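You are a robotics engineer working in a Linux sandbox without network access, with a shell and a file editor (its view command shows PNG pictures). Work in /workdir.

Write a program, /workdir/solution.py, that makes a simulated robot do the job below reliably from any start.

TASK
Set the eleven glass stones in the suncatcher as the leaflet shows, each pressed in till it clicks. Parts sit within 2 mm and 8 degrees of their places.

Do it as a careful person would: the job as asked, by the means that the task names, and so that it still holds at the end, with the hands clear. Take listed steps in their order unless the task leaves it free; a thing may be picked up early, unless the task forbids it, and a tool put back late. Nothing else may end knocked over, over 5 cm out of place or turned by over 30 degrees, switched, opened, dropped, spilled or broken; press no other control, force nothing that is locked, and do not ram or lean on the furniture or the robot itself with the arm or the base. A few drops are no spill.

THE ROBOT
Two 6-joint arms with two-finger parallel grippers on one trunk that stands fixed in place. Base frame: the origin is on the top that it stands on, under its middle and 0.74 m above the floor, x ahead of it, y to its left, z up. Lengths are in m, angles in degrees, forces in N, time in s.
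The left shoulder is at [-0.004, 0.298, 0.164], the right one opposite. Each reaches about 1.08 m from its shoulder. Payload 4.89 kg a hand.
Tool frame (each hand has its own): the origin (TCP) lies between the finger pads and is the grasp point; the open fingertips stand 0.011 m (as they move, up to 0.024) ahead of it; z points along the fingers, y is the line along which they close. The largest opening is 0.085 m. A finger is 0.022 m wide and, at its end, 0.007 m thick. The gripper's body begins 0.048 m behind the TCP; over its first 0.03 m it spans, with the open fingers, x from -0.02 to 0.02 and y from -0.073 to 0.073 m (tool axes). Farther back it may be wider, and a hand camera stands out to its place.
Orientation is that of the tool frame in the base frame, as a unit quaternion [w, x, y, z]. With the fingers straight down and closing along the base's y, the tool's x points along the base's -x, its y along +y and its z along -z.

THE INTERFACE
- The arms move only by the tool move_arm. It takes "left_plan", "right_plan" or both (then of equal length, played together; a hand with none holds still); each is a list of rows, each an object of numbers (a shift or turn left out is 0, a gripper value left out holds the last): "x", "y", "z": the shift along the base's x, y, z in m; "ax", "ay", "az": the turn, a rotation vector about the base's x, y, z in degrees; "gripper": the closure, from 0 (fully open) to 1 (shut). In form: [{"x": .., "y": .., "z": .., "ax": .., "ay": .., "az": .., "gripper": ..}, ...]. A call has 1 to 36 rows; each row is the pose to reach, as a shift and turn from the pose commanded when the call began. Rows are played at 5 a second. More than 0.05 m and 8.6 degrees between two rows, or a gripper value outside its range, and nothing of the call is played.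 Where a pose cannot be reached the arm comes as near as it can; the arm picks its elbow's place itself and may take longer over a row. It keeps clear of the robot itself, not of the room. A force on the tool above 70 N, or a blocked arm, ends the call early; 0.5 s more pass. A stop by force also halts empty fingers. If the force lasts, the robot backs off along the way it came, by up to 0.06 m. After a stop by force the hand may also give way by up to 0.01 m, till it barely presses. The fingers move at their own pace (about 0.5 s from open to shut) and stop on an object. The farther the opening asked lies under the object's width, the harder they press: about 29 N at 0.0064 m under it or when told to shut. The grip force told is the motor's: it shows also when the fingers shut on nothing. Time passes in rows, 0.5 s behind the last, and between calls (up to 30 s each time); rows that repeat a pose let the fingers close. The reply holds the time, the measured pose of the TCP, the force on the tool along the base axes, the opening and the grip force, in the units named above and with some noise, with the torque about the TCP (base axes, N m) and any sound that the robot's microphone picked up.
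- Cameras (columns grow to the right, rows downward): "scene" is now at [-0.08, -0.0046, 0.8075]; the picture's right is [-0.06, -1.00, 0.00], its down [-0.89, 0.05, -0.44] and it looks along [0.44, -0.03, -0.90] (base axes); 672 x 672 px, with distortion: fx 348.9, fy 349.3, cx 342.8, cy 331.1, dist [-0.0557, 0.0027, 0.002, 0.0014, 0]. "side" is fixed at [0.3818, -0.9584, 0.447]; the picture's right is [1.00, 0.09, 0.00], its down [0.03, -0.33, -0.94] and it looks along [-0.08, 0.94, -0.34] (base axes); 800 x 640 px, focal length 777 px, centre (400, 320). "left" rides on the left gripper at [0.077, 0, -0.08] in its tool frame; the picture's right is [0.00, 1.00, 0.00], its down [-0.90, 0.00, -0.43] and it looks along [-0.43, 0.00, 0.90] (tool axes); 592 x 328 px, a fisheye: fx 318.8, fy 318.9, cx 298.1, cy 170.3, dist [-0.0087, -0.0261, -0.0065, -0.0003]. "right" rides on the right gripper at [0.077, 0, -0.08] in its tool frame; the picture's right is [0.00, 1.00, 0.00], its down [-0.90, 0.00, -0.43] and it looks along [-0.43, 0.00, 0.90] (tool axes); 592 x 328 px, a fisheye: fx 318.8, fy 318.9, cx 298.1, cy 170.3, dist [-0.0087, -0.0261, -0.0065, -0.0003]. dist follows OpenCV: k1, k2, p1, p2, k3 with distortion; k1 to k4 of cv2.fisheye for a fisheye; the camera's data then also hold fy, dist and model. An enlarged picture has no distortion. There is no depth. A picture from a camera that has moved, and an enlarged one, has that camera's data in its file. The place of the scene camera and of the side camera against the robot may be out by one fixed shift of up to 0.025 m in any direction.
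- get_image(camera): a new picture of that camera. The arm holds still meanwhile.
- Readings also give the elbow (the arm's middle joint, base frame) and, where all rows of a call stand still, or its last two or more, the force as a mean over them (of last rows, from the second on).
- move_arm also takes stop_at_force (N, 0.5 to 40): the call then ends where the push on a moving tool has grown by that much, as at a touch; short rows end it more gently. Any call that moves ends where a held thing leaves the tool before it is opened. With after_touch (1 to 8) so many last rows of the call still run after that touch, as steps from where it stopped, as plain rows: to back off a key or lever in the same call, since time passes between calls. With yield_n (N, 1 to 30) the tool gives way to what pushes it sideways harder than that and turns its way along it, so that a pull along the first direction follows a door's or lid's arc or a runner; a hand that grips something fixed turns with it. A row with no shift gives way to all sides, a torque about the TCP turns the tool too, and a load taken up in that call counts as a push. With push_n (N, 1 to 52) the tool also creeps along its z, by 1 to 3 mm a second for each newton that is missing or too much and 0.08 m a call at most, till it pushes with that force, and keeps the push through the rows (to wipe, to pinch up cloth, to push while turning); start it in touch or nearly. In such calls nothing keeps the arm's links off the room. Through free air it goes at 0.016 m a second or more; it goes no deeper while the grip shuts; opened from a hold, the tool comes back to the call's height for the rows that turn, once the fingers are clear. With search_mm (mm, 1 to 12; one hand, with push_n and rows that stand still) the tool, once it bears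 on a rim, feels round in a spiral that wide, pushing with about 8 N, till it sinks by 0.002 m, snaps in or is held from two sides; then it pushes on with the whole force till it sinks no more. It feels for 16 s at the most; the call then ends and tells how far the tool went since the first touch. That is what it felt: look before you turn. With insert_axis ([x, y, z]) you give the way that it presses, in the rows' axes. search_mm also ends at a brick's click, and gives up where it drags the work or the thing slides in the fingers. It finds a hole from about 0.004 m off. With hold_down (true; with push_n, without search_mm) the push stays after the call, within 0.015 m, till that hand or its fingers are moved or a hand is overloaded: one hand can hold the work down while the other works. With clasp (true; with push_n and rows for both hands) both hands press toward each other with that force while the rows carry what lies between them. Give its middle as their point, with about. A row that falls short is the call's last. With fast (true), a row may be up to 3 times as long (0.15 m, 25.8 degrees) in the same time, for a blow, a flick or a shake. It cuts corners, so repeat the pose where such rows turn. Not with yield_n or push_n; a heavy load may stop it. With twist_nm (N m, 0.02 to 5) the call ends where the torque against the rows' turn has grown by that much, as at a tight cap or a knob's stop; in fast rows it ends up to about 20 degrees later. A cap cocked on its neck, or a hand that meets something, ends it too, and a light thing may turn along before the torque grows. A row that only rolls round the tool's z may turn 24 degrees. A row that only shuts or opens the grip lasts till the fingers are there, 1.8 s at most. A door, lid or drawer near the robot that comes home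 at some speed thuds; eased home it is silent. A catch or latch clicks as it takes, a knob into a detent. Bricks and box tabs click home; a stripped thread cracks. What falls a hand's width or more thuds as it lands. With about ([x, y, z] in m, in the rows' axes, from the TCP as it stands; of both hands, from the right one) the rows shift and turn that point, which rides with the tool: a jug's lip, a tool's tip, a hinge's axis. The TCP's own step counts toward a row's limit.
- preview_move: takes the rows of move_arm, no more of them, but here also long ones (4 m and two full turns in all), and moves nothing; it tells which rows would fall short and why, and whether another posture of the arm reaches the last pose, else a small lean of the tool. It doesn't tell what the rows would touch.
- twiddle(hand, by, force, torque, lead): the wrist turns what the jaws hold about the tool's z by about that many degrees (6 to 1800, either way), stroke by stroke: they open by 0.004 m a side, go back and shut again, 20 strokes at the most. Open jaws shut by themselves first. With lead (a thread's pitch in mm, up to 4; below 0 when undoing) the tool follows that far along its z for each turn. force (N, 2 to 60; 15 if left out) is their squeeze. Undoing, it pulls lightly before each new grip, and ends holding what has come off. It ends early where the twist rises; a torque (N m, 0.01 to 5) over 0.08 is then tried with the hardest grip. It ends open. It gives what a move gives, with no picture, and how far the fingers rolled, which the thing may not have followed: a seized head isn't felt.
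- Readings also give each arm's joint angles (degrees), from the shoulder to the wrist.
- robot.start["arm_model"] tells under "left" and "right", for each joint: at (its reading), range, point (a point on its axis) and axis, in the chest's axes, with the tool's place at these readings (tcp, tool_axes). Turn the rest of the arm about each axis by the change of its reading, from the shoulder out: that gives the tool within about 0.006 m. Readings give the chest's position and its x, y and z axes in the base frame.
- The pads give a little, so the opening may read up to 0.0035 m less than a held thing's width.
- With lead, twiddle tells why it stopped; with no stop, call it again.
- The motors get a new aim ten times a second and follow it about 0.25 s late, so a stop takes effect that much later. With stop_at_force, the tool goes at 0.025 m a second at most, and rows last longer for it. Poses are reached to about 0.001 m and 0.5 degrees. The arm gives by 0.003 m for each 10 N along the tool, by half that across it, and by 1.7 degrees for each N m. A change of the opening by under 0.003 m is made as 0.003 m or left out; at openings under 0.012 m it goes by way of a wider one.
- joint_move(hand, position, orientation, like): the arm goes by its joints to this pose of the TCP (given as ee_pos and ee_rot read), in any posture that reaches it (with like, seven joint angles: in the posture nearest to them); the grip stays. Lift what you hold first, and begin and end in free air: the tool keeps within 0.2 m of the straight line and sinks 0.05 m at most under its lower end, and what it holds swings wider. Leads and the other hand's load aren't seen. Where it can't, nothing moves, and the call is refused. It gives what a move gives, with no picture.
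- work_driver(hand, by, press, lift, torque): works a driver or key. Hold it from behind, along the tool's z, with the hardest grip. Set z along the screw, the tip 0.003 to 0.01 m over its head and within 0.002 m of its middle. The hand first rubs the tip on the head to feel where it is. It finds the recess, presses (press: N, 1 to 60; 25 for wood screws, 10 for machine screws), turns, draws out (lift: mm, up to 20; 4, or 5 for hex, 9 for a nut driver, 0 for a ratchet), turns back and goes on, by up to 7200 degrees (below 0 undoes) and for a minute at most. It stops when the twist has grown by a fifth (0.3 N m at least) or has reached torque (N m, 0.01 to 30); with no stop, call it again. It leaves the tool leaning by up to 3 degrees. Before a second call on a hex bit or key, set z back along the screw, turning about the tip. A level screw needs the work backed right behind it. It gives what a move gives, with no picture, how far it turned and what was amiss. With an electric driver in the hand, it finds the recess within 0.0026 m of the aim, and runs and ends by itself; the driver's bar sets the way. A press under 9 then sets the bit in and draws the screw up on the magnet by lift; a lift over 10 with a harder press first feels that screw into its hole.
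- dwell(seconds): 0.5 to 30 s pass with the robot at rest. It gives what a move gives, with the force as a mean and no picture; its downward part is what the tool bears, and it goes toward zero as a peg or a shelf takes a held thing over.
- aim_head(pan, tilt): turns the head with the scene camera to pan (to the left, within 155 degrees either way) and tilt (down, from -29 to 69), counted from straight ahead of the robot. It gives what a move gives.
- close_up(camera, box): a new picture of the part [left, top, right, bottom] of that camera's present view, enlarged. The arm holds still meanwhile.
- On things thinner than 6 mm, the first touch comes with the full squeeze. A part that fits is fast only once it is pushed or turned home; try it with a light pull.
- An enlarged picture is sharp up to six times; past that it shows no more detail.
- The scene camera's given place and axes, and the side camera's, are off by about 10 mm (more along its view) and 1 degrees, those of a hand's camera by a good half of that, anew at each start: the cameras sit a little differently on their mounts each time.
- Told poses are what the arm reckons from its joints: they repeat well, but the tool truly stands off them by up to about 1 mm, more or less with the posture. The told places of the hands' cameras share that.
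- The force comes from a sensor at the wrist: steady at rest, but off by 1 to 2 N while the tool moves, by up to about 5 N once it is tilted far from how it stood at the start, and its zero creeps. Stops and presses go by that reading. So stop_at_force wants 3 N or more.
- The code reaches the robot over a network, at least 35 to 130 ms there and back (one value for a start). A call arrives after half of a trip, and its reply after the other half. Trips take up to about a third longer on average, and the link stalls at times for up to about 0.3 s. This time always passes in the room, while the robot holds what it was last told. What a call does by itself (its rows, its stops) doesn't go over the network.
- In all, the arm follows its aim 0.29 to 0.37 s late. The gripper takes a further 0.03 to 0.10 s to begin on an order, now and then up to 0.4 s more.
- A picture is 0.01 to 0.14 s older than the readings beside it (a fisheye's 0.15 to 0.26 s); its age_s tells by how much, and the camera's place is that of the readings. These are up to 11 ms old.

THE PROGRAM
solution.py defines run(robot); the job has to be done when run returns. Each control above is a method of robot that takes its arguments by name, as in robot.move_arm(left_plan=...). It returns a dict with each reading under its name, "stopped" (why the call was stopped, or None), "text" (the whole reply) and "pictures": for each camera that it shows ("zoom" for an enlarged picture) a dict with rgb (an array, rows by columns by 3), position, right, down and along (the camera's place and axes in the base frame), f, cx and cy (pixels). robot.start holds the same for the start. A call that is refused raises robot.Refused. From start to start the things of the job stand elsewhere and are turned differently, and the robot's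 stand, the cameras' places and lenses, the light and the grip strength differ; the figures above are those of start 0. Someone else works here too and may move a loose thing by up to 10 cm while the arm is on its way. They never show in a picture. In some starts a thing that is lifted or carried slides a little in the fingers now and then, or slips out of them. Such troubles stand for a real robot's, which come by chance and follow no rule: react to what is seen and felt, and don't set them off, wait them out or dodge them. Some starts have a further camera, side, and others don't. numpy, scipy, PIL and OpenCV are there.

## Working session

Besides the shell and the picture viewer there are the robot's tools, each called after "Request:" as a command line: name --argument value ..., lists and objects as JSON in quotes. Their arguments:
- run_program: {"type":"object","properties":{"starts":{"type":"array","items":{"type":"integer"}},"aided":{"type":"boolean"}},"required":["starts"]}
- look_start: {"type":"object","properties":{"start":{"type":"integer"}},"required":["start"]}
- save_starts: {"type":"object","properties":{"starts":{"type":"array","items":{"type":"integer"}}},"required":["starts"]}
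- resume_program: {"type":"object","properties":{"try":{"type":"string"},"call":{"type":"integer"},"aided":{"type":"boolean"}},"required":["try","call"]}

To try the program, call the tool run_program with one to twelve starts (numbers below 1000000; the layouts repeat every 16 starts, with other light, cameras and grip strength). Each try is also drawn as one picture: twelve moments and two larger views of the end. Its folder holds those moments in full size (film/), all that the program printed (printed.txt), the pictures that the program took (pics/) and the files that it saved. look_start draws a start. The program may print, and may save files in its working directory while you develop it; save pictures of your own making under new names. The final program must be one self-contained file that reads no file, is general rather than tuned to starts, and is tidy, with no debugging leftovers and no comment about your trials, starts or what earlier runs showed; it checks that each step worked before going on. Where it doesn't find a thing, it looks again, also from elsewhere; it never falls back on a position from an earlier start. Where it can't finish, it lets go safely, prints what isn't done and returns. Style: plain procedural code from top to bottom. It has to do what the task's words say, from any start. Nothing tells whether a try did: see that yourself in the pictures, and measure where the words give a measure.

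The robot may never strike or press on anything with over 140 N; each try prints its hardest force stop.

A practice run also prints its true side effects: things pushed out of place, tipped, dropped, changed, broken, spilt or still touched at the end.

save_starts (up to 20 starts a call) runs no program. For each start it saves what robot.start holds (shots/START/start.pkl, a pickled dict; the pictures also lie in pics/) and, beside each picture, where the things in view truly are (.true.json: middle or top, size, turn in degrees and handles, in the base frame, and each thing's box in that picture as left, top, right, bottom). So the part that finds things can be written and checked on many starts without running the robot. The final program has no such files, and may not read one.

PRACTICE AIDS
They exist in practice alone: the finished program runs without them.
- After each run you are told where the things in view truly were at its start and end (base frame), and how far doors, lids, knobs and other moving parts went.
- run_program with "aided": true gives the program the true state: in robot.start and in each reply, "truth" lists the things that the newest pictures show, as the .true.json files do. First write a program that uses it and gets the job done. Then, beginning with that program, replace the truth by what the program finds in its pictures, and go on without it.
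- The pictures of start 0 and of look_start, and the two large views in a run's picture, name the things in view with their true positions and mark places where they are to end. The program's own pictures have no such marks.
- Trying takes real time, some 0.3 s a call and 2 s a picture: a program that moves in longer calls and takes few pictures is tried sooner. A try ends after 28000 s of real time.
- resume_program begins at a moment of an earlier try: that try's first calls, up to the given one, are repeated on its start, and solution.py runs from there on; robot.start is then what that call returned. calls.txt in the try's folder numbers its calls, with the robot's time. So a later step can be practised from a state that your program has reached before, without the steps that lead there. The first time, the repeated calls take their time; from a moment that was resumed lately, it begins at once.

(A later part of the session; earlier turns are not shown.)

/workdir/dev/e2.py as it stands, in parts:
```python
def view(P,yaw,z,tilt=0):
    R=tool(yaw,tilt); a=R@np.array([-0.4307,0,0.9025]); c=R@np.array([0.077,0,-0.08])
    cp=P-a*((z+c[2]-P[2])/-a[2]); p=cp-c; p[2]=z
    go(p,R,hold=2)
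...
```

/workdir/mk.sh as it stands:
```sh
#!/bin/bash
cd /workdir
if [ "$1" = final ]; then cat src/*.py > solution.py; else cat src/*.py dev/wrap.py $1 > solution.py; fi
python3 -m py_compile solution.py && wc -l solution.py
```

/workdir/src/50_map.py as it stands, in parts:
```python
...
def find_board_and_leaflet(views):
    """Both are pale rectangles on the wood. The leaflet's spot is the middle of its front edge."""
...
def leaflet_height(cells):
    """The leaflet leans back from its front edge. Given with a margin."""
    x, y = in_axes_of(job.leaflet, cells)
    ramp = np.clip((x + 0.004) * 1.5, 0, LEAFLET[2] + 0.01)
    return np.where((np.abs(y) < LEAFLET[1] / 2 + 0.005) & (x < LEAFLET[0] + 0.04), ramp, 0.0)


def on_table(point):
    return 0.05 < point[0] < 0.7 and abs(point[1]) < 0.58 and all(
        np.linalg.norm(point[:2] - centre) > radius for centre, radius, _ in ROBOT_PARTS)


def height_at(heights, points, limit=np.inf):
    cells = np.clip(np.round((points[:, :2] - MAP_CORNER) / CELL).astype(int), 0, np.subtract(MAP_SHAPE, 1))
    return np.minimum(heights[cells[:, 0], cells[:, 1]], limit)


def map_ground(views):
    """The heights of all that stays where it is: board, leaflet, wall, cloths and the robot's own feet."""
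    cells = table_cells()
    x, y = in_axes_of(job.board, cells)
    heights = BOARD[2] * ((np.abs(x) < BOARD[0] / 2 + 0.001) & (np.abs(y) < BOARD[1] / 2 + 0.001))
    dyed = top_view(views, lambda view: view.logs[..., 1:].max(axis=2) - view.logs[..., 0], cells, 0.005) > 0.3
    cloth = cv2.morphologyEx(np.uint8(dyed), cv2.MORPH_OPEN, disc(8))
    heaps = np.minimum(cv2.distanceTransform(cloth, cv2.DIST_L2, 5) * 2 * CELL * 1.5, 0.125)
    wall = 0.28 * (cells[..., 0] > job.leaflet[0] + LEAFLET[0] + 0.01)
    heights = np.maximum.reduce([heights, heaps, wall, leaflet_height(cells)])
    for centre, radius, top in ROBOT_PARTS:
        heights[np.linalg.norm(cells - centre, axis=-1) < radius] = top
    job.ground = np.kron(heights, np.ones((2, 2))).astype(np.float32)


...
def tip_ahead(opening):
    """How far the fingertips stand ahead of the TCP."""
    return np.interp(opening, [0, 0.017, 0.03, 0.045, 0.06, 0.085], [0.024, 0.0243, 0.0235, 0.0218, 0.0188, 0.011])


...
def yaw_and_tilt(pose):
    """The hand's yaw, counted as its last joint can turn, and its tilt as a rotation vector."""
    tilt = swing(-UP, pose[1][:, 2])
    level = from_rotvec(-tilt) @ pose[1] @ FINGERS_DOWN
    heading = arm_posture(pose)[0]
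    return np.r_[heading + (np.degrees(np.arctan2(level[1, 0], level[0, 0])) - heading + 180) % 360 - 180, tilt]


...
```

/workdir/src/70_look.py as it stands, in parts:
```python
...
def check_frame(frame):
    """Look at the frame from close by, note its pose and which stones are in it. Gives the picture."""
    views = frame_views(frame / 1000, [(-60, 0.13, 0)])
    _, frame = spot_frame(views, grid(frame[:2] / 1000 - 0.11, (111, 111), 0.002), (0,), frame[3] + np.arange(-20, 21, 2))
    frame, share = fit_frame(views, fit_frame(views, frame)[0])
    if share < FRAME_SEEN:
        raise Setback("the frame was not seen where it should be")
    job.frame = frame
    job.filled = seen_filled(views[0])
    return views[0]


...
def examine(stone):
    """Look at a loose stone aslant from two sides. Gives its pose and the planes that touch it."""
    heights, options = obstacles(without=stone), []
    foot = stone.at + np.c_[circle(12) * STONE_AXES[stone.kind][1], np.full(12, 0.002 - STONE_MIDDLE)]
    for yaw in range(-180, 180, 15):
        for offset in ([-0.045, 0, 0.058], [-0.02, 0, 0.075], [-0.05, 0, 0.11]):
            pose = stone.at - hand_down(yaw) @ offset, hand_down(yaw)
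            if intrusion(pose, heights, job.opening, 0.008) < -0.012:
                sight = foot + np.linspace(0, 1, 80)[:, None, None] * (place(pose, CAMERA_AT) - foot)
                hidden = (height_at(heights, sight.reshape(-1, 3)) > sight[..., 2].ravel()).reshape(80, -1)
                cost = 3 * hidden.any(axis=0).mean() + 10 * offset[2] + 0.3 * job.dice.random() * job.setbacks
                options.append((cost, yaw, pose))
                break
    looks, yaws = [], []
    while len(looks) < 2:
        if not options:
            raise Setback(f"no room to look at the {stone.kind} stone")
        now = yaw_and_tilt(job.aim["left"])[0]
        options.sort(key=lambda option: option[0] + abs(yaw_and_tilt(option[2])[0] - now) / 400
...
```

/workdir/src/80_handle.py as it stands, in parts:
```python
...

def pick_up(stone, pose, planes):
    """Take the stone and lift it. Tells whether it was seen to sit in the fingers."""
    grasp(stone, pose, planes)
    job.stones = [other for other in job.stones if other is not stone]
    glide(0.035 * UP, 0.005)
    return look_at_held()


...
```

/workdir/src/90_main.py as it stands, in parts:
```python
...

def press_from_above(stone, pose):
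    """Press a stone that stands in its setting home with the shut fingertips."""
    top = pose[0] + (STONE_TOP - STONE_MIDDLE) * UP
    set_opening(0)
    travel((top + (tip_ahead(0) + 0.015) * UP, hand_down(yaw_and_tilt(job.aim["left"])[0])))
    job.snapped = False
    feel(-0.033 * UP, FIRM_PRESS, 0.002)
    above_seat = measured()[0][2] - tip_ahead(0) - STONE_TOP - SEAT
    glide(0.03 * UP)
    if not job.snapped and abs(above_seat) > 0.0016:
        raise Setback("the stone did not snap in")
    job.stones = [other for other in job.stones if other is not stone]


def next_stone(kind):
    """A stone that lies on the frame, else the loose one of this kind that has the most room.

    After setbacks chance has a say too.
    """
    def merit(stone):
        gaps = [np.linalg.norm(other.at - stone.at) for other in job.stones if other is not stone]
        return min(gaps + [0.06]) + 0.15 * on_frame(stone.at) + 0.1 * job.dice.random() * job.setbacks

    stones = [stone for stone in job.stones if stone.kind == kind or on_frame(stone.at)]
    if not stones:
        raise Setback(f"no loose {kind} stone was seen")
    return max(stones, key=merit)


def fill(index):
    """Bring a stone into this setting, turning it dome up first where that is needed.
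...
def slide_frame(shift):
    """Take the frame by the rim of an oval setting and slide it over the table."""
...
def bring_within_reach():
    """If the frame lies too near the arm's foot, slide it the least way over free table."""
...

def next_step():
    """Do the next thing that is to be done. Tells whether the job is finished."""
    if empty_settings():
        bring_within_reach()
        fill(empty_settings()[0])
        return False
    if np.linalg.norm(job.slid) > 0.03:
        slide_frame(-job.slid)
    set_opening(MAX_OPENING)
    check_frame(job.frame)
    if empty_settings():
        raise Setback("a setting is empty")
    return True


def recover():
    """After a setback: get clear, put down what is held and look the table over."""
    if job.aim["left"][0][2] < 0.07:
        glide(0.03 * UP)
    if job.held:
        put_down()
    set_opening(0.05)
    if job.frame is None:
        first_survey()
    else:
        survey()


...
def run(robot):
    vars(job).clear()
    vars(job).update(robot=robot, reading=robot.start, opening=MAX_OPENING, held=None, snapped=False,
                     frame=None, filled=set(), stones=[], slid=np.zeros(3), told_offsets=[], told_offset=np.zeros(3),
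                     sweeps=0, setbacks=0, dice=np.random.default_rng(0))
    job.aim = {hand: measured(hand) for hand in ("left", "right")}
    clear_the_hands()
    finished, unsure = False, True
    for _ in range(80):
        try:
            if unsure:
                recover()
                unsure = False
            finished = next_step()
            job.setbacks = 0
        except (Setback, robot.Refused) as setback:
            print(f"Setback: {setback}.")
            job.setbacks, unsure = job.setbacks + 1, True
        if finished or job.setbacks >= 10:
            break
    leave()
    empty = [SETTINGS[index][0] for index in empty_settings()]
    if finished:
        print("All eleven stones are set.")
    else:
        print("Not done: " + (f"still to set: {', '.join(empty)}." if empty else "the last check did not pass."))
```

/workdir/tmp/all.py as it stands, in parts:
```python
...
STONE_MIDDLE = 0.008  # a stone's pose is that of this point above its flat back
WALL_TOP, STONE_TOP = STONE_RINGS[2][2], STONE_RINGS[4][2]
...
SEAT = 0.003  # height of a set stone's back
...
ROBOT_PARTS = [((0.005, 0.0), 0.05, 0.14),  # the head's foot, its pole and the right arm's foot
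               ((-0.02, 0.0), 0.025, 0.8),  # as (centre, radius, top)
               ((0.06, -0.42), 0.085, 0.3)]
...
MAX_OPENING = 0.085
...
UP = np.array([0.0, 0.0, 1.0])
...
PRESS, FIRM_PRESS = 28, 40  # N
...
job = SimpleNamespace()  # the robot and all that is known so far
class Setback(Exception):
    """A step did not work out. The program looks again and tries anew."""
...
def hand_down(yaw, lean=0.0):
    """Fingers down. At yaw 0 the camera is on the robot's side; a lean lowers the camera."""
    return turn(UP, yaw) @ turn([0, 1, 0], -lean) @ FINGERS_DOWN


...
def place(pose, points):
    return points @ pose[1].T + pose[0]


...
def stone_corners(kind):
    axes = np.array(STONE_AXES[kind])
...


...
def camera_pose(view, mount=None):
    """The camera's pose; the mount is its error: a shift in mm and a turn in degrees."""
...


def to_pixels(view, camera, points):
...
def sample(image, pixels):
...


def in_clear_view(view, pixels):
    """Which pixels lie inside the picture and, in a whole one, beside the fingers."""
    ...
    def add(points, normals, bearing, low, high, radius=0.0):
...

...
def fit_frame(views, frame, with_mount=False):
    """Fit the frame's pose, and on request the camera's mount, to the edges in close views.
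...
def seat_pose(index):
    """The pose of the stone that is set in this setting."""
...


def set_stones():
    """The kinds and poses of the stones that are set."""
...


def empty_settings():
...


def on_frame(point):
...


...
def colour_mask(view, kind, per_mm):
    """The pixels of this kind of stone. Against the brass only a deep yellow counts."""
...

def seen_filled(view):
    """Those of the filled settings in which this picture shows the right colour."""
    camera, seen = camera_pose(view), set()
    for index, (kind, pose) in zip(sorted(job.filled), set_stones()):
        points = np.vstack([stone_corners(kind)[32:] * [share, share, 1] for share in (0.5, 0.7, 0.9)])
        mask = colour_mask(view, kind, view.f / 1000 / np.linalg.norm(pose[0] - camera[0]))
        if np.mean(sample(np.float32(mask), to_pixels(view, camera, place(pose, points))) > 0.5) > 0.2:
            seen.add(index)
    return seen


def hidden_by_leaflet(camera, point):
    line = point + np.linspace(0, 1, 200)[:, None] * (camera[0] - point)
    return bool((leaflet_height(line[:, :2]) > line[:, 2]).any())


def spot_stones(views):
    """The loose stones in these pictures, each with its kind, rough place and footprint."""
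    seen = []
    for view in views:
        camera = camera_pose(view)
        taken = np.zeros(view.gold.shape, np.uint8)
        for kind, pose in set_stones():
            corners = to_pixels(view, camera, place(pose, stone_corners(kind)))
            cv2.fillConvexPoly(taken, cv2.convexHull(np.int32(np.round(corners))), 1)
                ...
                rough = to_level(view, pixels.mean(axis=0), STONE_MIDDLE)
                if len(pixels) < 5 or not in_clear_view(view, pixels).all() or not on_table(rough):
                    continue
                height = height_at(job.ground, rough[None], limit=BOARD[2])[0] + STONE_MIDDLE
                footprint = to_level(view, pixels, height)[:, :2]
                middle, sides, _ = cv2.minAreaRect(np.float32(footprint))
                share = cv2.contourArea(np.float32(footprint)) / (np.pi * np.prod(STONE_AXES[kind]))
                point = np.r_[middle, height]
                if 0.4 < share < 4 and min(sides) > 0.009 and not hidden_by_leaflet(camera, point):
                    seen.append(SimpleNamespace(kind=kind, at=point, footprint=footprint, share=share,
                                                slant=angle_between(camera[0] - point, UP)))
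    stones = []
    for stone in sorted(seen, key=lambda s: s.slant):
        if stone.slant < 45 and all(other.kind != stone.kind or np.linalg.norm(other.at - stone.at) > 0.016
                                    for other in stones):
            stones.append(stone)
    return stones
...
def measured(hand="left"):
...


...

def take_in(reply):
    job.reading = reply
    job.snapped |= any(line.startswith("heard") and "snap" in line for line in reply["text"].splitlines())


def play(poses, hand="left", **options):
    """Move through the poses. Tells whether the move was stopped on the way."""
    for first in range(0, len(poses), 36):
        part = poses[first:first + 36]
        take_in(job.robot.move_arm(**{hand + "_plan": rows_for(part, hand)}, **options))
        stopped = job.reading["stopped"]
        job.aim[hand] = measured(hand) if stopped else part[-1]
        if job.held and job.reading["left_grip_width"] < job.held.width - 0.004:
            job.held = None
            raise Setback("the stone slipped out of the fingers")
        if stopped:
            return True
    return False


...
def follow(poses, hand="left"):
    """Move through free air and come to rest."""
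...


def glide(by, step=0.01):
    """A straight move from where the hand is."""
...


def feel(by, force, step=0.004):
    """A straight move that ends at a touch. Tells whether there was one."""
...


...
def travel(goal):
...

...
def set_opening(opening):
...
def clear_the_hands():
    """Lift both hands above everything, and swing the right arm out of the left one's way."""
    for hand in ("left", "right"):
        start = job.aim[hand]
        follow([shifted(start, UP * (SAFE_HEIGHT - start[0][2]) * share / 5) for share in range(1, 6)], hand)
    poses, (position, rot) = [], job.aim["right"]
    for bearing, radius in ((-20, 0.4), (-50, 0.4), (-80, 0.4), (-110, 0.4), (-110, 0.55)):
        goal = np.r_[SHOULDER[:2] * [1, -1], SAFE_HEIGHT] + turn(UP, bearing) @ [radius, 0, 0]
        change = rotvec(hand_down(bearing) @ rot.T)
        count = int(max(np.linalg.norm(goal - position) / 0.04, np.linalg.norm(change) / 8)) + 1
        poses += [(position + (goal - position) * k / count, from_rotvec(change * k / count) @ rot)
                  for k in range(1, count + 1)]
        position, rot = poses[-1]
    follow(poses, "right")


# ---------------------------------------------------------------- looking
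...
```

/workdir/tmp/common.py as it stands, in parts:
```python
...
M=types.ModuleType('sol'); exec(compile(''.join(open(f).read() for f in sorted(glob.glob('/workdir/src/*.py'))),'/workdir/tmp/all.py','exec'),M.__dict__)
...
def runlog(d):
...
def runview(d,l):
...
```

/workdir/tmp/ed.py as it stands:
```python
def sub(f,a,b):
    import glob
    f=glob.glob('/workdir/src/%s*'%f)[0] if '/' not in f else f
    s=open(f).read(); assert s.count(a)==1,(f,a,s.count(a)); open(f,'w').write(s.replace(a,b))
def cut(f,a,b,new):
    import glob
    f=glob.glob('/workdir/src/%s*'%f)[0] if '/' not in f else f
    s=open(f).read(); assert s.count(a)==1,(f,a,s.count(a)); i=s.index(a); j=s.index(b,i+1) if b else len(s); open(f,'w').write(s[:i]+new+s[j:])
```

```bash
cd /workdir && ls runs/010_start14/pics | tail -20; ls runs/010_start14/film; grep -n "SETBACK\|survey frame" runs/010_start14/trace.txt | cut -c1-330 | sed -n 1,12p; cat start0/pics/*.true.json 2>/dev/null | head -c 300
```

```text
397_left.json
397_left.png
399_left.json
399_left.png
401_left.json
401_left.png
404_zoom.json
404_zoom.png
409_left.json
409_left.png
411_left.json
411_left.png
413_left.json
413_left.png
415_left.json
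415_left.png
417_left.json
417_left.png
420_zoom.json
420_zoom.png
00_0s.png
01_29s.png
02_59s.png
03_85s.png
04_108s.png
05_137s.png
06_183s.png
07_231s.png
08_289s.png
09_363s.png
10_447s.png
11_542s.png
6:[42] SETBACK the frame did not slide freely [('next_step', 1429), ('bring_within_reach', 1414), ('slide_frame', 1390)]
10:[58] survey frame [192.32 130.14   0.1    3.24] stones [('o', [270, -191]), ('o', [183, -103]), ('s', [281, -137]), ('s', [348, -188]), ('s', [282, -275]), ('o', [137, -196]), ('s', [351, -144]), ('o', [243, -296]), ('l', [153, -266]), ('o', [112, -112]), ('s', [346, -303])]
15:[68] SETBACK the frame did not slide freely [('next_step', 1429), ('bring_within_reach', 1414), ('slide_frame', 1390)]
19:[84] survey frame [199.73 120.56  -0.07   2.87] stones [('s', [353, -145]), ('s', [284, -276]), ('s', [282, -140]), ('s', [349, -306]), ('s', [351, -189]), ('o', [272, -193]), ('o', [245, -299]), ('o', [185, -104]), ('l', [155, -268]), ('o', [140, -198]), ('o', [113, -114])]
57:[172] SETBACK the frame did not slide freely [('next_step', 1429), ('bring_within_reach', 1414), ('slide_frame', 1390)]
61:[188] survey frame [211.07 117.44  -0.21   3.66] stones [('s', [281, -138]), ('s', [282, -275]), ('s', [351, -143]), ('s', [346, -304]), ('s', [348, -187]), ('o', [270, -191]), ('o', [243, -297])]
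85:[240] SETBACK no loose oval stone was seen [('next_step', 1430), ('fill', 1334), ('next_stone', 1324)]
89:[256] survey frame [211.04 118.13  -0.03   3.42] stones [('s', [280, -139]), ('s', [348, -188]), ('s', [282, -275]), ('s', [351, -144]), ('s', [346, -303])]
91:[256] SETBACK no loose oval stone was seen [('next_step', 1430), ('fill', 1334), ('next_stone', 1324)]
95:[271] survey frame [211.18 117.93  -0.03   3.45] stones [('s', [353, -146]), ('s', [284, -277]), ('s', [282, -140]), ('s', [349, -306]), ('s', [350, -190])]
97:[271] SETBACK no loose oval stone was seen [('next_step', 1430), ('fill', 1334), ('next_stone', 1324)]
101:[286] survey frame [211.22 118.07  -0.14   3.4 ] stones [('s', [280, -138]), ('s', [283, -276]), ('s', [351, -143]), ('s', [347, -304]), ('s', [348, -187])]
```

View /workdir/runs/010_start14/film.png

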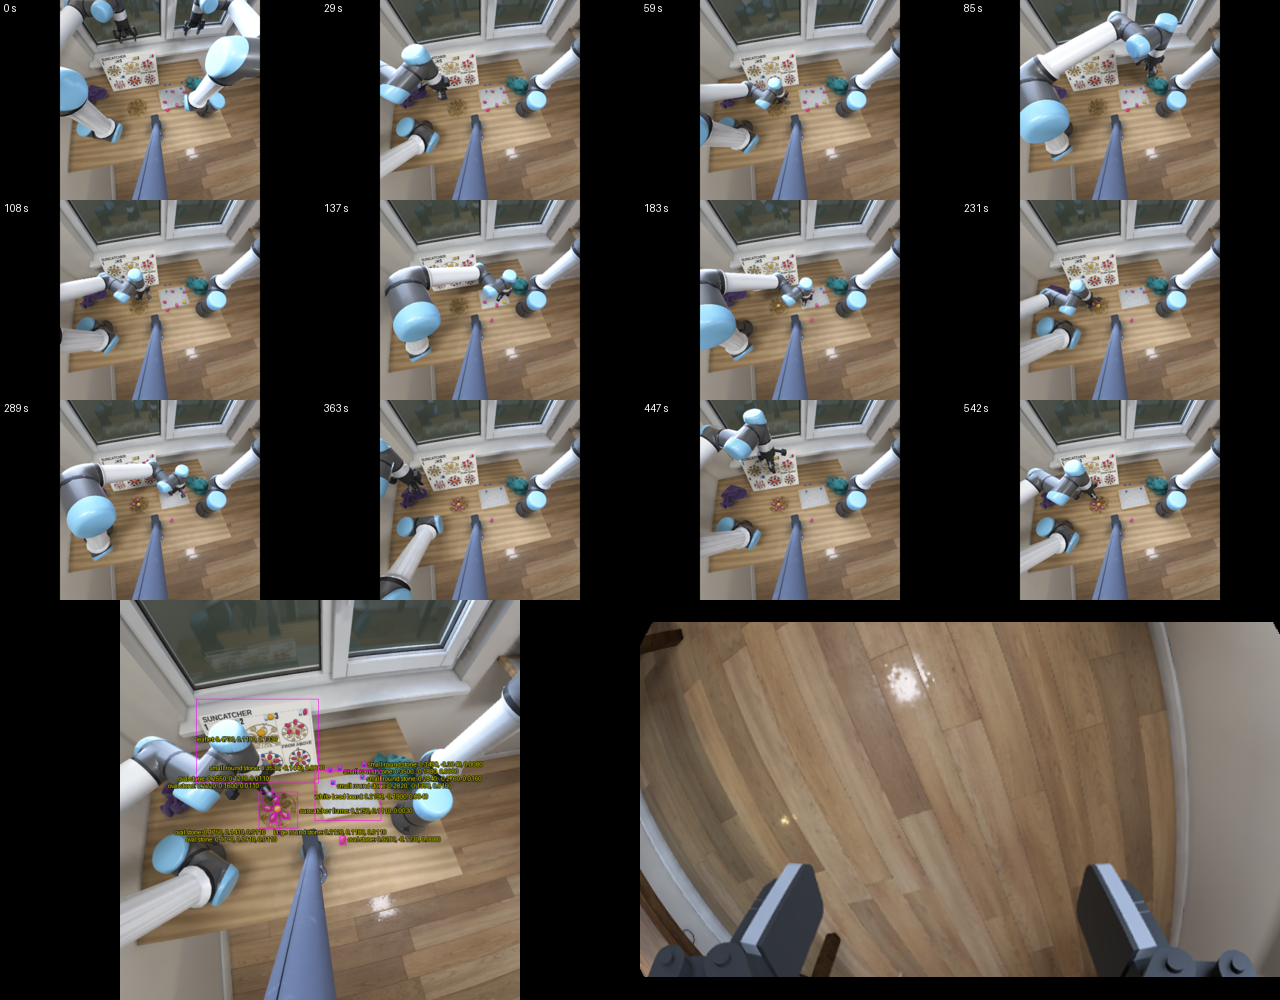

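```bash
cd /workdir && cat tmp/common.py; cd tmp; python3 - <<'EOF'
from ed import *
sub('50','return 0.05 < point[0] < 0.7 and','return -0.07 < point[0] < 0.7 and')
EOF
cat > t20.py <<'EOF'
from common import *
import glob,sys
from multiprocessing import Pool
def work(name):
    out=[]
    d,L=runlog(name)
    views=[(l,runview(d,l)) for l in L if l['pic'].get('model')=='fisheye']
    first=[l for l in L if l['frame'] is not None]
    if not first: return name,[]
    job.mount=first[0]['mount']; job.told_offset=first[0]['off']; job.frame=first[0]['frame']; job.filled=set()
    M.find_board_and_leaflet([v for l,v in views[:5]]); M.map_ground([v for l,v in views[:5]])
    for k in range(0,len(views),5):
        l=views[k][0]
        job.frame=l['frame'] if l['frame'] is not None else first[0]['frame']; job.filled=set(l['filled'])
        st=M.spot_stones([v for l,v in views[k:k+5]])
        out.append((l['n'],len(st)+len(job.filled),[(s.kind,(s.at*1000).round().tolist(),round(s.share,1),round(s.slant)) for s in st if s.at[0]<0.08]))
    return name,out
names=[p.split('/')[-2] for p in sorted(glob.glob('/workdir/runs/0*/log.pkl')) if p.split('/')[-2][:3] in('009','010','006')]
for n,o in Pool(4).imap(work,names): print(n,o)
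EOF
python3 t20.py
```

```text
import glob,pickle,sys,time,types,numpy as np,cv2
np.set_printoptions(precision=3,suppress=True,linewidth=200)
M=types.ModuleType('sol'); exec(compile(''.join(open(f).read() for f in sorted(glob.glob('/workdir/src/*.py'))),'/workdir/tmp/all.py','exec'),M.__dict__)
open('/workdir/tmp/all.py','w').write(''.join(open(f).read() for f in sorted(glob.glob('/workdir/src/*.py'))))
globals().update({k:v for k,v in M.__dict__.items() if not k.startswith('__')})
STARTS=(1,2,3,4,6,7,9,11,12,14)
def load(s):
    L=pickle.load(open(f'/workdir/runs/006_start{s}/log.pkl','rb'))
    job.mount=np.zeros(6); job.told_offset=np.mean([l['pic']['position']-l['tp']-l['tR']@CAMERA_AT for l in L],0)
    return L
def note_filled(f): job.filled=set(f)
KN={'large round stone':'large','oval stone':'oval','small round stone':'small'}
def runlog(d):
    L=pickle.load(open(glob.glob(f'/workdir/runs/{d}/log.pkl')[0],'rb'))
    fs=sorted([f for f in glob.glob(f'/workdir/runs/{d}/pics/*.png') if not f.split('/')[-1].startswith('000')],key=lambda f:int(f.split('/')[-1].split('_')[0]))
    for l,f in zip(L[::-1],fs[::-1]): l['file']=f
    return {l['n']:l for l in L}
def runview(d,l):
    f=l['file']
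    job.mount,job.told_offset,job.frame=l['mount'],l['off'],l['frame']; note_filled(l['filled'])
    job.held=l['held'] and types.SimpleNamespace(kind=l['held'][0],pose=l['held'][1],width=l['held'][2])
    job.stones=[types.SimpleNamespace(kind=k,at=a) for k,a in l['stones']]
    rgb=cv2.imread(f)[...,::-1].copy(); v=make_view(dict(l['pic'],rgb=rgb)); v.rgb=rgb; return vmultiprocessing.pool.RemoteTraceback: 
"""
Traceback (most recent call last):
  File "/workdir/tmp/t20.py", line 6, in work
    d,L=runlog(name)
        ~~~~~~^^^^^^
  File "/workdir/tmp/common.py", line 17, in runlog
    return {l['n']:l for l in L}
            ~^^^^^
KeyError: 'n'
"""

The above exception was the direct cause of the following exception:

Traceback (most recent call last):
  File "/workdir/tmp/t20.py", line 19, in <module>
    for n,o in Pool(4).imap(work,names): print(n,o)
               ~~~~~~~~~~~~^^^^^^^^^^^^
KeyError: 'n'
```

```bash
cd /workdir/tmp && sed -i "s/d,L=runlog(name)/d=name; L=list(runlog(name).values())/; s/in('009','010','006')/in('009','010','008')/" t20.py && python3 t20.py
```

```text
008_start1 [(6, 11, []), (82, 11, []), (141, 11, []), (180, 12, [('small', [-37.0, -14.0, 16.0], np.float64(0.6), 41)]), (419, 11, []), (435, 12, []), (451, 11, []), (467, 11, []), (583, 13, []), (599, 13, []), (664, 12, []), (755, 11, []), (814, 14, []), (830, 11, []), (846, 12, []), (862, 12, []), (894, 12, []), (929, 12, []), (974, 11, []), (990, 12, []), (1006, 12, []), (1022, 12, []), (1113, 11, []), (1145, 12, []), (1161, 11, []), (1252, 11, []), (1267, 12, []), (1283, 11, []), (1318, 12, []), (1333, 13, []), (1401, 11, []), (1428, 12, []), (1443, 12, []), (1459, 11, []), (1475, 11, []), (1490, 12, []), (1506, 11, []), (1522, 11, []), (1537, 12, [])]
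009_start0 [(6, 12, [('small', [-37.0, 205.0, 8.0], np.float64(1.4), 42)]), (148, 11, []), (246, 11, [])]
009_start11 [(6, 11, [])]
009_start2 [(6, 11, [])]
009_start3 [(6, 11, []), (75, 11, []), (133, 11, []), (390, 11, []), (413, 11, []), (436, 11, []), (459, 11, []), (482, 11, []), (505, 11, [])]
010_start14 [(6, 11, []), (47, 11, []), (73, 16, []), (177, 11, [('oval', [27.0, -122.0, 8.0], np.float64(1.2), 35)]), (245, 11, [('oval', [26.0, -121.0, 8.0], np.float64(1.2), 30)]), (260, 11, [('oval', [30.0, -124.0, 8.0], np.float64(1.2), 38)]), (275, 11, [('oval', [27.0, -121.0, 8.0], np.float64(1.2), 35)]), (290, 11, [('oval', [27.0, -121.0, 8.0], np.float64(1.2), 30)]), (305, 11, [('oval', [29.0, -123.0, 8.0], np.float64(1.2), 38)]), (320, 11, [('oval', [28.0, -121.0, 8.0], np.float64(1.2), 35)]), (335, 11, [('oval', [26.0, -121.0, 8.0], np.float64(1.2), 30)]), (350, 11, [('oval', [29.0, -123.0, 8.0], np.float64(1.2), 38)]), (365, 11, [('oval', [27.0, -122.0, 8.0], np.float64(1.2), 35)])]
010_start3 [(6, 11, []), (47, 14, []), (73, 19, []), (99, 13, []), (125, 16, [])]
010_start4 [(6, 11, []), (47, 12, []), (378, 11, [])]
010_start7 [(6, 11, []), (47, 12, []), (73, 12, []), (120, 11, [])]
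```

```bash
cd /workdir/tmp && python3 - <<'EOF'
from ed import *
cut('45','def hidden_by_leaflet','def spot_stones','''def hidden(camera, point):
    """Whether the leaflet or the robot stands between the camera and the point."""
    line = point + np.linspace(0, 1, 200)[:, None] * (camera[0] - point)
    return bool((np.maximum(leaflet_height(line[:, :2]), robot_height(line[:, :2])) > line[:, 2]).any())


''')
sub('45','not hidden_by_leaflet(camera, point)','not hidden(camera, point)')
cut('50','def on_table(point):','def height_at','''def robot_height(cells):
    return np.max([top * (np.linalg.norm(cells - centre, axis=-1) < radius)
                   for centre, radius, top in ROBOT_PARTS], axis=0)


def on_table(point):
    return -0.03 < point[0] < 0.7 and abs(point[1]) < 0.58


''')
sub('50','''    heights = np.maximum.reduce([heights, heaps, wall, leaflet_height(cells)])
    for centre, radius, top in ROBOT_PARTS:
        heights[np.linalg.norm(cells - centre, axis=-1) < radius] = top
''','''    heights = np.maximum.reduce([heights, heaps, wall, leaflet_height(cells), robot_height(cells)])
''')
sub('70','''                hidden = (height_at(heights, sight.reshape(-1, 3)) > sight[..., 2].ravel()).reshape(80, -1)
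                cost = 3 * hidden.any(axis=0).mean()''','''                barred = (height_at(heights, sight.reshape(-1, 3)) > sight[..., 2].ravel()).reshape(80, -1)
                cost = 3 * barred.any(axis=0).mean()''')
sub('90','''        return min(gaps + [0.06]) + 0.15 * on_frame(stone.at) + 0.1 * job.dice.random() * job.setbacks
''','''        return (min(gaps + [0.06]) + 0.15 * on_frame(stone.at) - 0.06 * (stone.at[0] < 0.06)
                + 0.1 * job.dice.random() * job.setbacks)
''')
sub('90','if np.linalg.norm(job.slid) > 0.03:','if np.linalg.norm(job.slid) > 0.04:')
EOF
python3 t20.py | cut -c1-400
cat > t21.py <<'EOF'
from common import *
d='010_start4'; L=runlog(d)
for n in (370,374,389,404):
    l=L[n]; v=runview(d,l); job.filled=set(range(11))
    fr,_=fit_frame([v],job.frame); job.frame=fr
    cam=camera_pose(v); out=[]
    img=v.rgb.copy()
    for index,(kind,pose) in zip(sorted(job.filled),set_stones()):
        points=np.vstack([stone_corners(kind)[32:]*[s,s,1] for s in (.5,.7,.9)])
        mask=colour_mask(v,kind,v.f/1000/np.linalg.norm(pose[0]-cam[0]))
        px=to_pixels(v,cam,place(pose,points))
        out.append(round(float(np.mean(sample(np.float32(mask),px)>.5)),2))
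    print(n,out,img.shape)
    cv2.imwrite(f'v{n}.png',img[...,::-1])
EOF
python3 t21.py; python3 tile.py t.png 2 600 v374.png v404.png
```

```text
008_start1 [(6, 11, []), (82, 11, []), (141, 11, []), (180, 11, []), (419, 11, []), (435, 12, []), (451, 11, []), (467, 11, []), (583, 13, []), (599, 13, []), (664, 12, []), (755, 11, []), (814, 14, []), (830, 11, []), (846, 12, []), (862, 12, []), (894, 12, []), (929, 12, []), (974, 11, []), (990, 12, []), (1006, 12, []), (1022, 12, []), (1113, 11, []), (1145, 12, []), (1161, 11, []), (1252, 11, 
009_start0 [(6, 11, []), (148, 11, []), (246, 11, [])]
009_start11 [(6, 11, [])]
009_start2 [(6, 11, [])]
009_start3 [(6, 11, []), (75, 11, []), (133, 11, []), (390, 11, []), (413, 11, []), (436, 11, []), (459, 11, []), (482, 11, []), (505, 11, [])]
010_start14 [(6, 11, []), (47, 11, []), (73, 16, []), (177, 11, [('oval', [27.0, -122.0, 8.0], np.float64(1.2), 35)]), (245, 11, [('oval', [26.0, -121.0, 8.0], np.float64(1.2), 30)]), (260, 11, [('oval', [30.0, -124.0, 8.0], np.float64(1.2), 38)]), (275, 11, [('oval', [27.0, -121.0, 8.0], np.float64(1.2), 35)]), (290, 11, [('oval', [27.0, -121.0, 8.0], np.float64(1.2), 30)]), (305, 11, [('oval', [
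010_start3 [(6, 11, []), (47, 14, []), (73, 19, []), (99, 13, []), (125, 16, [])]
010_start4 [(6, 11, []), (47, 12, []), (378, 11, [])]
010_start7 [(6, 11, []), (47, 12, []), (73, 12, []), (120, 11, [])]
370 [0.26, 0.26, 0.44, 0.36, 0.67, 0.24, 0.0, 0.02, 0.35, 0.0, 0.0] (592, 592, 3)
374 [0.35, 1.0, 1.0, 1.0, 1.0, 1.0, 1.0, 1.0, 1.0, 1.0, 1.0] (592, 592, 3)
389 [0.34, 1.0, 1.0, 1.0, 1.0, 1.0, 1.0, 1.0, 1.0, 1.0, 1.0] (592, 592, 3)
404 [0.35, 1.0, 1.0, 1.0, 1.0, 1.0, 1.0, 1.0, 1.0, 1.0, 1.0] (592, 592, 3)
```

View /workdir/tmp/t.png

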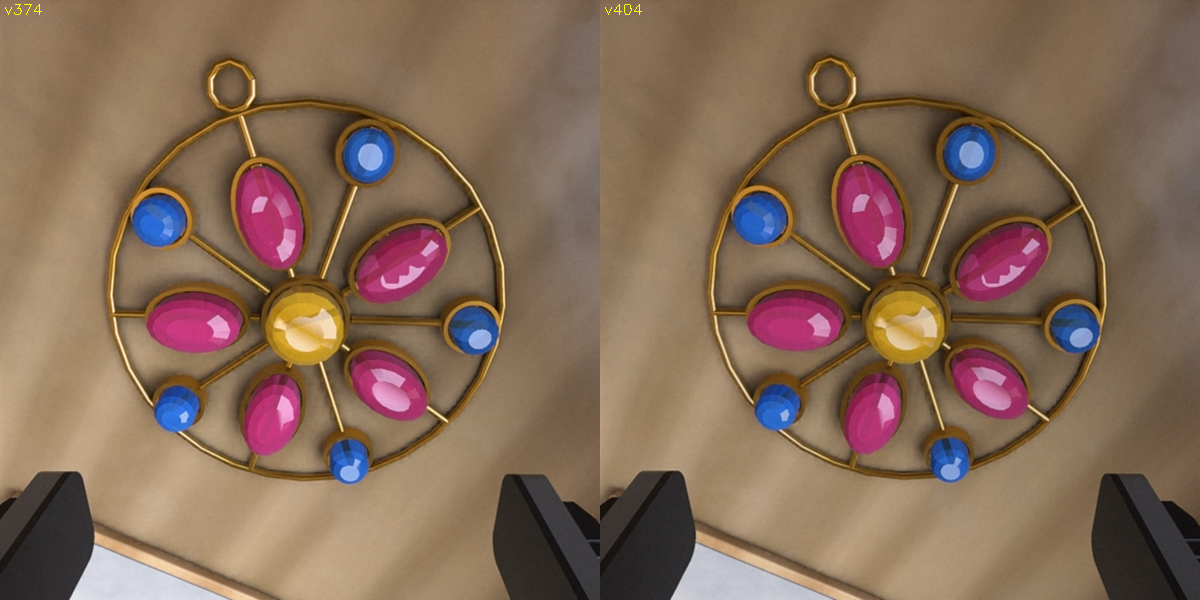

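```bash
cd /workdir/tmp && cat > t22.py <<'EOF'
from common import *
import glob
from multiprocessing import Pool
def work(d):
    L=runlog(d); res={True:[],False:[]}
    for n,l in L.items():
        if l['frame'] is None or l['pic'].get('model')=='fisheye': continue
        h=l['hand'][0]
        if np.linalg.norm(h[:2]-l['frame'][:2]/1000)>0.09 or h[2]<0.05: continue
        if l['held'] and l['held'][0]=='large': continue
        v=runview(d,l); cam=camera_pose(v); pose=seat_pose(0)
        pts=np.vstack([stone_corners('large')[32:]*[s,s,1] for s in (.5,.7,.9)])
        px=to_pixels(v,cam,place(pose,pts))
        if not in_clear_view(v,px).all(): continue
        fr,sh=fit_frame([v],job.frame)
        if sh<0.3 or np.linalg.norm(fr[:2]-job.frame[:2])>2: continue
        mask=colour_mask(v,'large',v.f/1000/np.linalg.norm(pose[0]-cam[0]))
        res[0 in job.filled].append((round(float(np.mean(sample(np.float32(mask),px)>.5)),2),round(float(np.percentile(sample(v.gold,px),70)),2),round(h[2],2)))
    return d,res
names=[p.split('/')[-2] for p in sorted(glob.glob('/workdir/runs/0*/log.pkl')) if p.split('/')[-2][:3] in('009','010','013')]
for n,o in Pool(4).imap(work,names):
    print(n)
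    for k in o: print('  ',k,[tuple(map(float,x)) for x in o[k]][:14])
EOF
python3 t22.py
```

```text
009_start0
   True [(0.92, 1.17, 0.06), (0.86, 1.03, 0.06), (0.86, 1.09, 0.06), (0.85, 1.14, 0.13), (0.86, 1.17, 0.06), (0.97, 1.17, 0.06), (0.9, 1.09, 0.06), (0.84, 1.12, 0.13), (0.81, 1.09, 0.06), (0.85, 1.13, 0.06), (0.49, 0.96, 0.06), (0.96, 1.22, 0.06), (0.89, 1.13, 0.13)]
   False []
009_start11
   True [(0.94, 1.12, 0.06), (0.91, 1.12, 0.06), (0.88, 1.07, 0.06), (0.85, 1.05, 0.06), (0.83, 1.06, 0.06), (0.85, 1.06, 0.06), (0.45, 0.79, 0.06), (0.81, 1.05, 0.06), (0.88, 1.06, 0.06), (0.88, 1.14, 0.06), (0.81, 1.12, 0.13)]
   False []
009_start2
   True [(0.9, 1.19, 0.06), (0.86, 1.17, 0.06), (0.87, 1.17, 0.06), (0.87, 1.19, 0.06), (0.97, 1.19, 0.06), (0.36, 0.99, 0.06), (0.42, 1.01, 0.06), (0.53, 1.03, 0.06), (0.74, 1.18, 0.06), (0.92, 1.18, 0.06), (0.31, 0.81, 0.13)]
   False []
009_start3
   True [(0.28, 0.71, 0.13), (0.95, 1.24, 0.06), (0.29, 0.68, 0.13), (0.87, 1.22, 0.06), (0.82, 1.18, 0.06), (0.83, 1.2, 0.06), (0.96, 1.22, 0.06), (0.46, 1.03, 0.06), (0.42, 1.02, 0.06), (0.41, 1.0, 0.06), (0.46, 1.15, 0.06), (0.37, 1.03, 0.06), (0.28, 0.71, 0.13), (0.27, 0.62, 0.13)]
   False []
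010_start14
   True [(1.0, 1.24, 0.06), (0.95, 1.24, 0.06), (0.22, 0.54, 0.06), (0.86, 1.24, 0.06), (0.9, 1.22, 0.13), (0.88, 1.22, 0.13), (0.9, 1.22, 0.13), (0.9, 1.23, 0.13), (0.89, 1.22, 0.13), (0.9, 1.21, 0.13), (0.9, 1.24, 0.13), (0.9, 1.23, 0.13), (0.9, 1.21, 0.13)]
   False []
010_start3
   True [(0.94, 1.24, 0.06), (0.9, 1.21, 0.06), (0.86, 1.18, 0.06), (0.83, 1.19, 0.06), (0.97, 1.21, 0.06), (0.45, 1.02, 0.06), (0.89, 1.21, 0.06), (0.42, 1.0, 0.06), (0.55, 1.16, 0.06), (0.94, 1.24, 0.06), (0.35, 0.88, 0.13)]
   False []
010_start4
   True [(0.88, 1.23, 0.06), (0.16, 0.05, 0.06), (0.83, 1.16, 0.06), (0.9, 1.17, 0.06), (0.95, 1.2, 0.06), (0.9, 1.21, 0.06), (0.62, 1.16, 0.06), (0.35, 0.9, 0.06), (0.76, 1.19, 0.06), (0.94, 1.25, 0.06), (0.35, 0.87, 0.13), (0.33, 0.88, 0.13), (0.36, 0.88, 0.13)]
   False [(0.0, 0.43, 0.13)]
010_start7
   True [(0.49, 1.05, 0.13), (0.9, 1.21, 0.06), (0.27, 0.58, 0.06), (0.9, 1.2, 0.06), (0.9, 1.2, 0.06), (0.96, 1.22, 0.06), (0.91, 1.2, 0.06), (0.69, 1.17, 0.06), (0.9, 1.2, 0.06), (0.97, 1.23, 0.06), (0.62, 1.2, 0.06), (0.5, 1.01, 0.13)]
   False []
013_start4
   True []
   False []
```

```bash
cd /workdir/tmp && grep -h "pop" ../runs/009_start3/trace.txt | head -2 | cut -c1-200; python3 - <<'EOF'
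from ed import *
cut('45','def seen_filled(view):','def hidden(camera','''def seen_empty(view):
    """Those of the filled settings that this picture shows without their stone's colour."""
    camera, empty = camera_pose(view), set()
    for index, (kind, pose) in zip(sorted(job.filled), set_stones()):
        points = np.vstack([stone_corners(kind)[32:] * [share, share, 1] for share in (0.5, 0.7, 0.9)])
        mask = colour_mask(view, kind, view.f / 1000 / np.linalg.norm(pose[0] - camera[0]))
        if sample(np.float32(mask), to_pixels(view, camera, place(pose, points))).mean() < 0.05:
            empty.add(index)
    return empty


''')
sub('70','job.filled = seen_filled(views[0])','job.filled = job.filled - seen_empty(views[0])')
cut('60','def take_in(reply):','def play(','''def take_in(reply):
    """Keep a reply's readings. A stone snaps as it goes home and pops if it comes loose."""
    job.reading = reply
    heard = " ".join(line for line in reply["text"].splitlines() if line.startswith("heard"))
    job.snapped |= "snap" in heard
    if "pop" in heard:
        job.popped_near = measured()[0]


''')
cut('90','def press_from_above(stone, pose):','def next_stone','''def press_from_above(pose):
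    """Press a stone that stands in its setting home with the shut fingertips."""
    top = pose[0] + (STONE_TOP - STONE_MIDDLE) * UP
    set_opening(0)
    travel((top + (tip_ahead(0) + 0.015) * UP, hand_down(yaw_and_tilt(job.aim["left"])[0])))
    job.snapped = False
    feel(-0.033 * UP, FIRM_PRESS, 0.002)
    above_seat = measured()[0][2] - tip_ahead(0) - STONE_TOP - SEAT
    glide(0.03 * UP)
    if not job.snapped and abs(above_seat) > 0.0016:
        raise Setback("the stone did not snap in")


def press_popped_stone():
    """Press the set stones again, beginning where the pop was heard, till one snaps."""
    near, job.popped_near = job.popped_near, None
    for _, pose in sorted(set_stones(), key=lambda item: np.linalg.norm(item[1][0] - near)):
        press_from_above(pose)
        if job.snapped:
            return


''')
sub('90','''            press_from_above(stone, pose)
''','''            press_from_above(pose)
            forget(stone)
''')
sub('80','''    job.stones = [other for other in job.stones if other is not stone]
''','''    forget(stone)
''')
sub('80','''def pick_up(''','''def forget(stone):
    job.stones = [other for other in job.stones if other is not stone]


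def pick_up(''')
cut('90','def next_step():','def recover','''def next_step():
    """Do the next thing that is to be done. Tells whether the job is finished."""
    if job.popped_near is not None:
        press_popped_stone()
    elif empty_settings():
        bring_within_reach()
        fill(empty_settings()[0])
    elif np.linalg.norm(job.slid) > 0.04:
        slide_frame(-job.slid)
    else:
        set_opening(MAX_OPENING)
        check_frame(job.frame)
        if empty_settings():
            raise Setback("a setting is empty")
        return True
    return False


''')
sub('90','''    if job.aim["left"][0][2] < 0.07:
        glide(0.03 * UP)
''','''    if not job.hands_cleared:
        clear_the_hands()
    if job.aim["left"][0][2] < 0.07:
        glide(0.03 * UP)
''')
sub('60','''    follow(poses, "right")
''','''    follow(poses, "right")
    job.hands_cleared = True
''')
cut('90','    vars(job).update(robot=robot','    finished, unsure','''    vars(job).update(robot=robot, reading=robot.start, hands_cleared=False, opening=MAX_OPENING, held=None,
                     snapped=False, popped_near=None, frame=None, slid=np.zeros(3), filled=set(), stones=[],
                     told_offsets=[], told_offset=np.zeros(3), sweeps=0, setbacks=0, dice=np.random.default_rng(0))
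    job.aim = {hand: measured(hand) for hand in ("left", "right")}
''')
EOF
cd .. && ./mk.sh && cat tmp/chk.py
```

```text
[66]    stopped: stopped in row 5 (left hand): the force on the tool changed by as much as was asked; the commanded pose now li ['heard: pop'] F [0.2, -1.2, 2.1] w 0.03 pos [189.7 166.1  31.7]
1585 solution.py
# summary of a run's traces
import sys,glob,re
for d in sorted(glob.glob('/workdir/runs/%s*'%sys.argv[1])):
    try: t=open(d+'/trace.txt').read().splitlines()
    except: continue
    print(d.split('/')[-1], t[-1][:6])
    for l in t:
        if re.search(r"SETBACK|SLIDE|PRESS|pop|thud|preview|  back ",l): print('   ',re.sub(r' +',' ',l)[:210])
```

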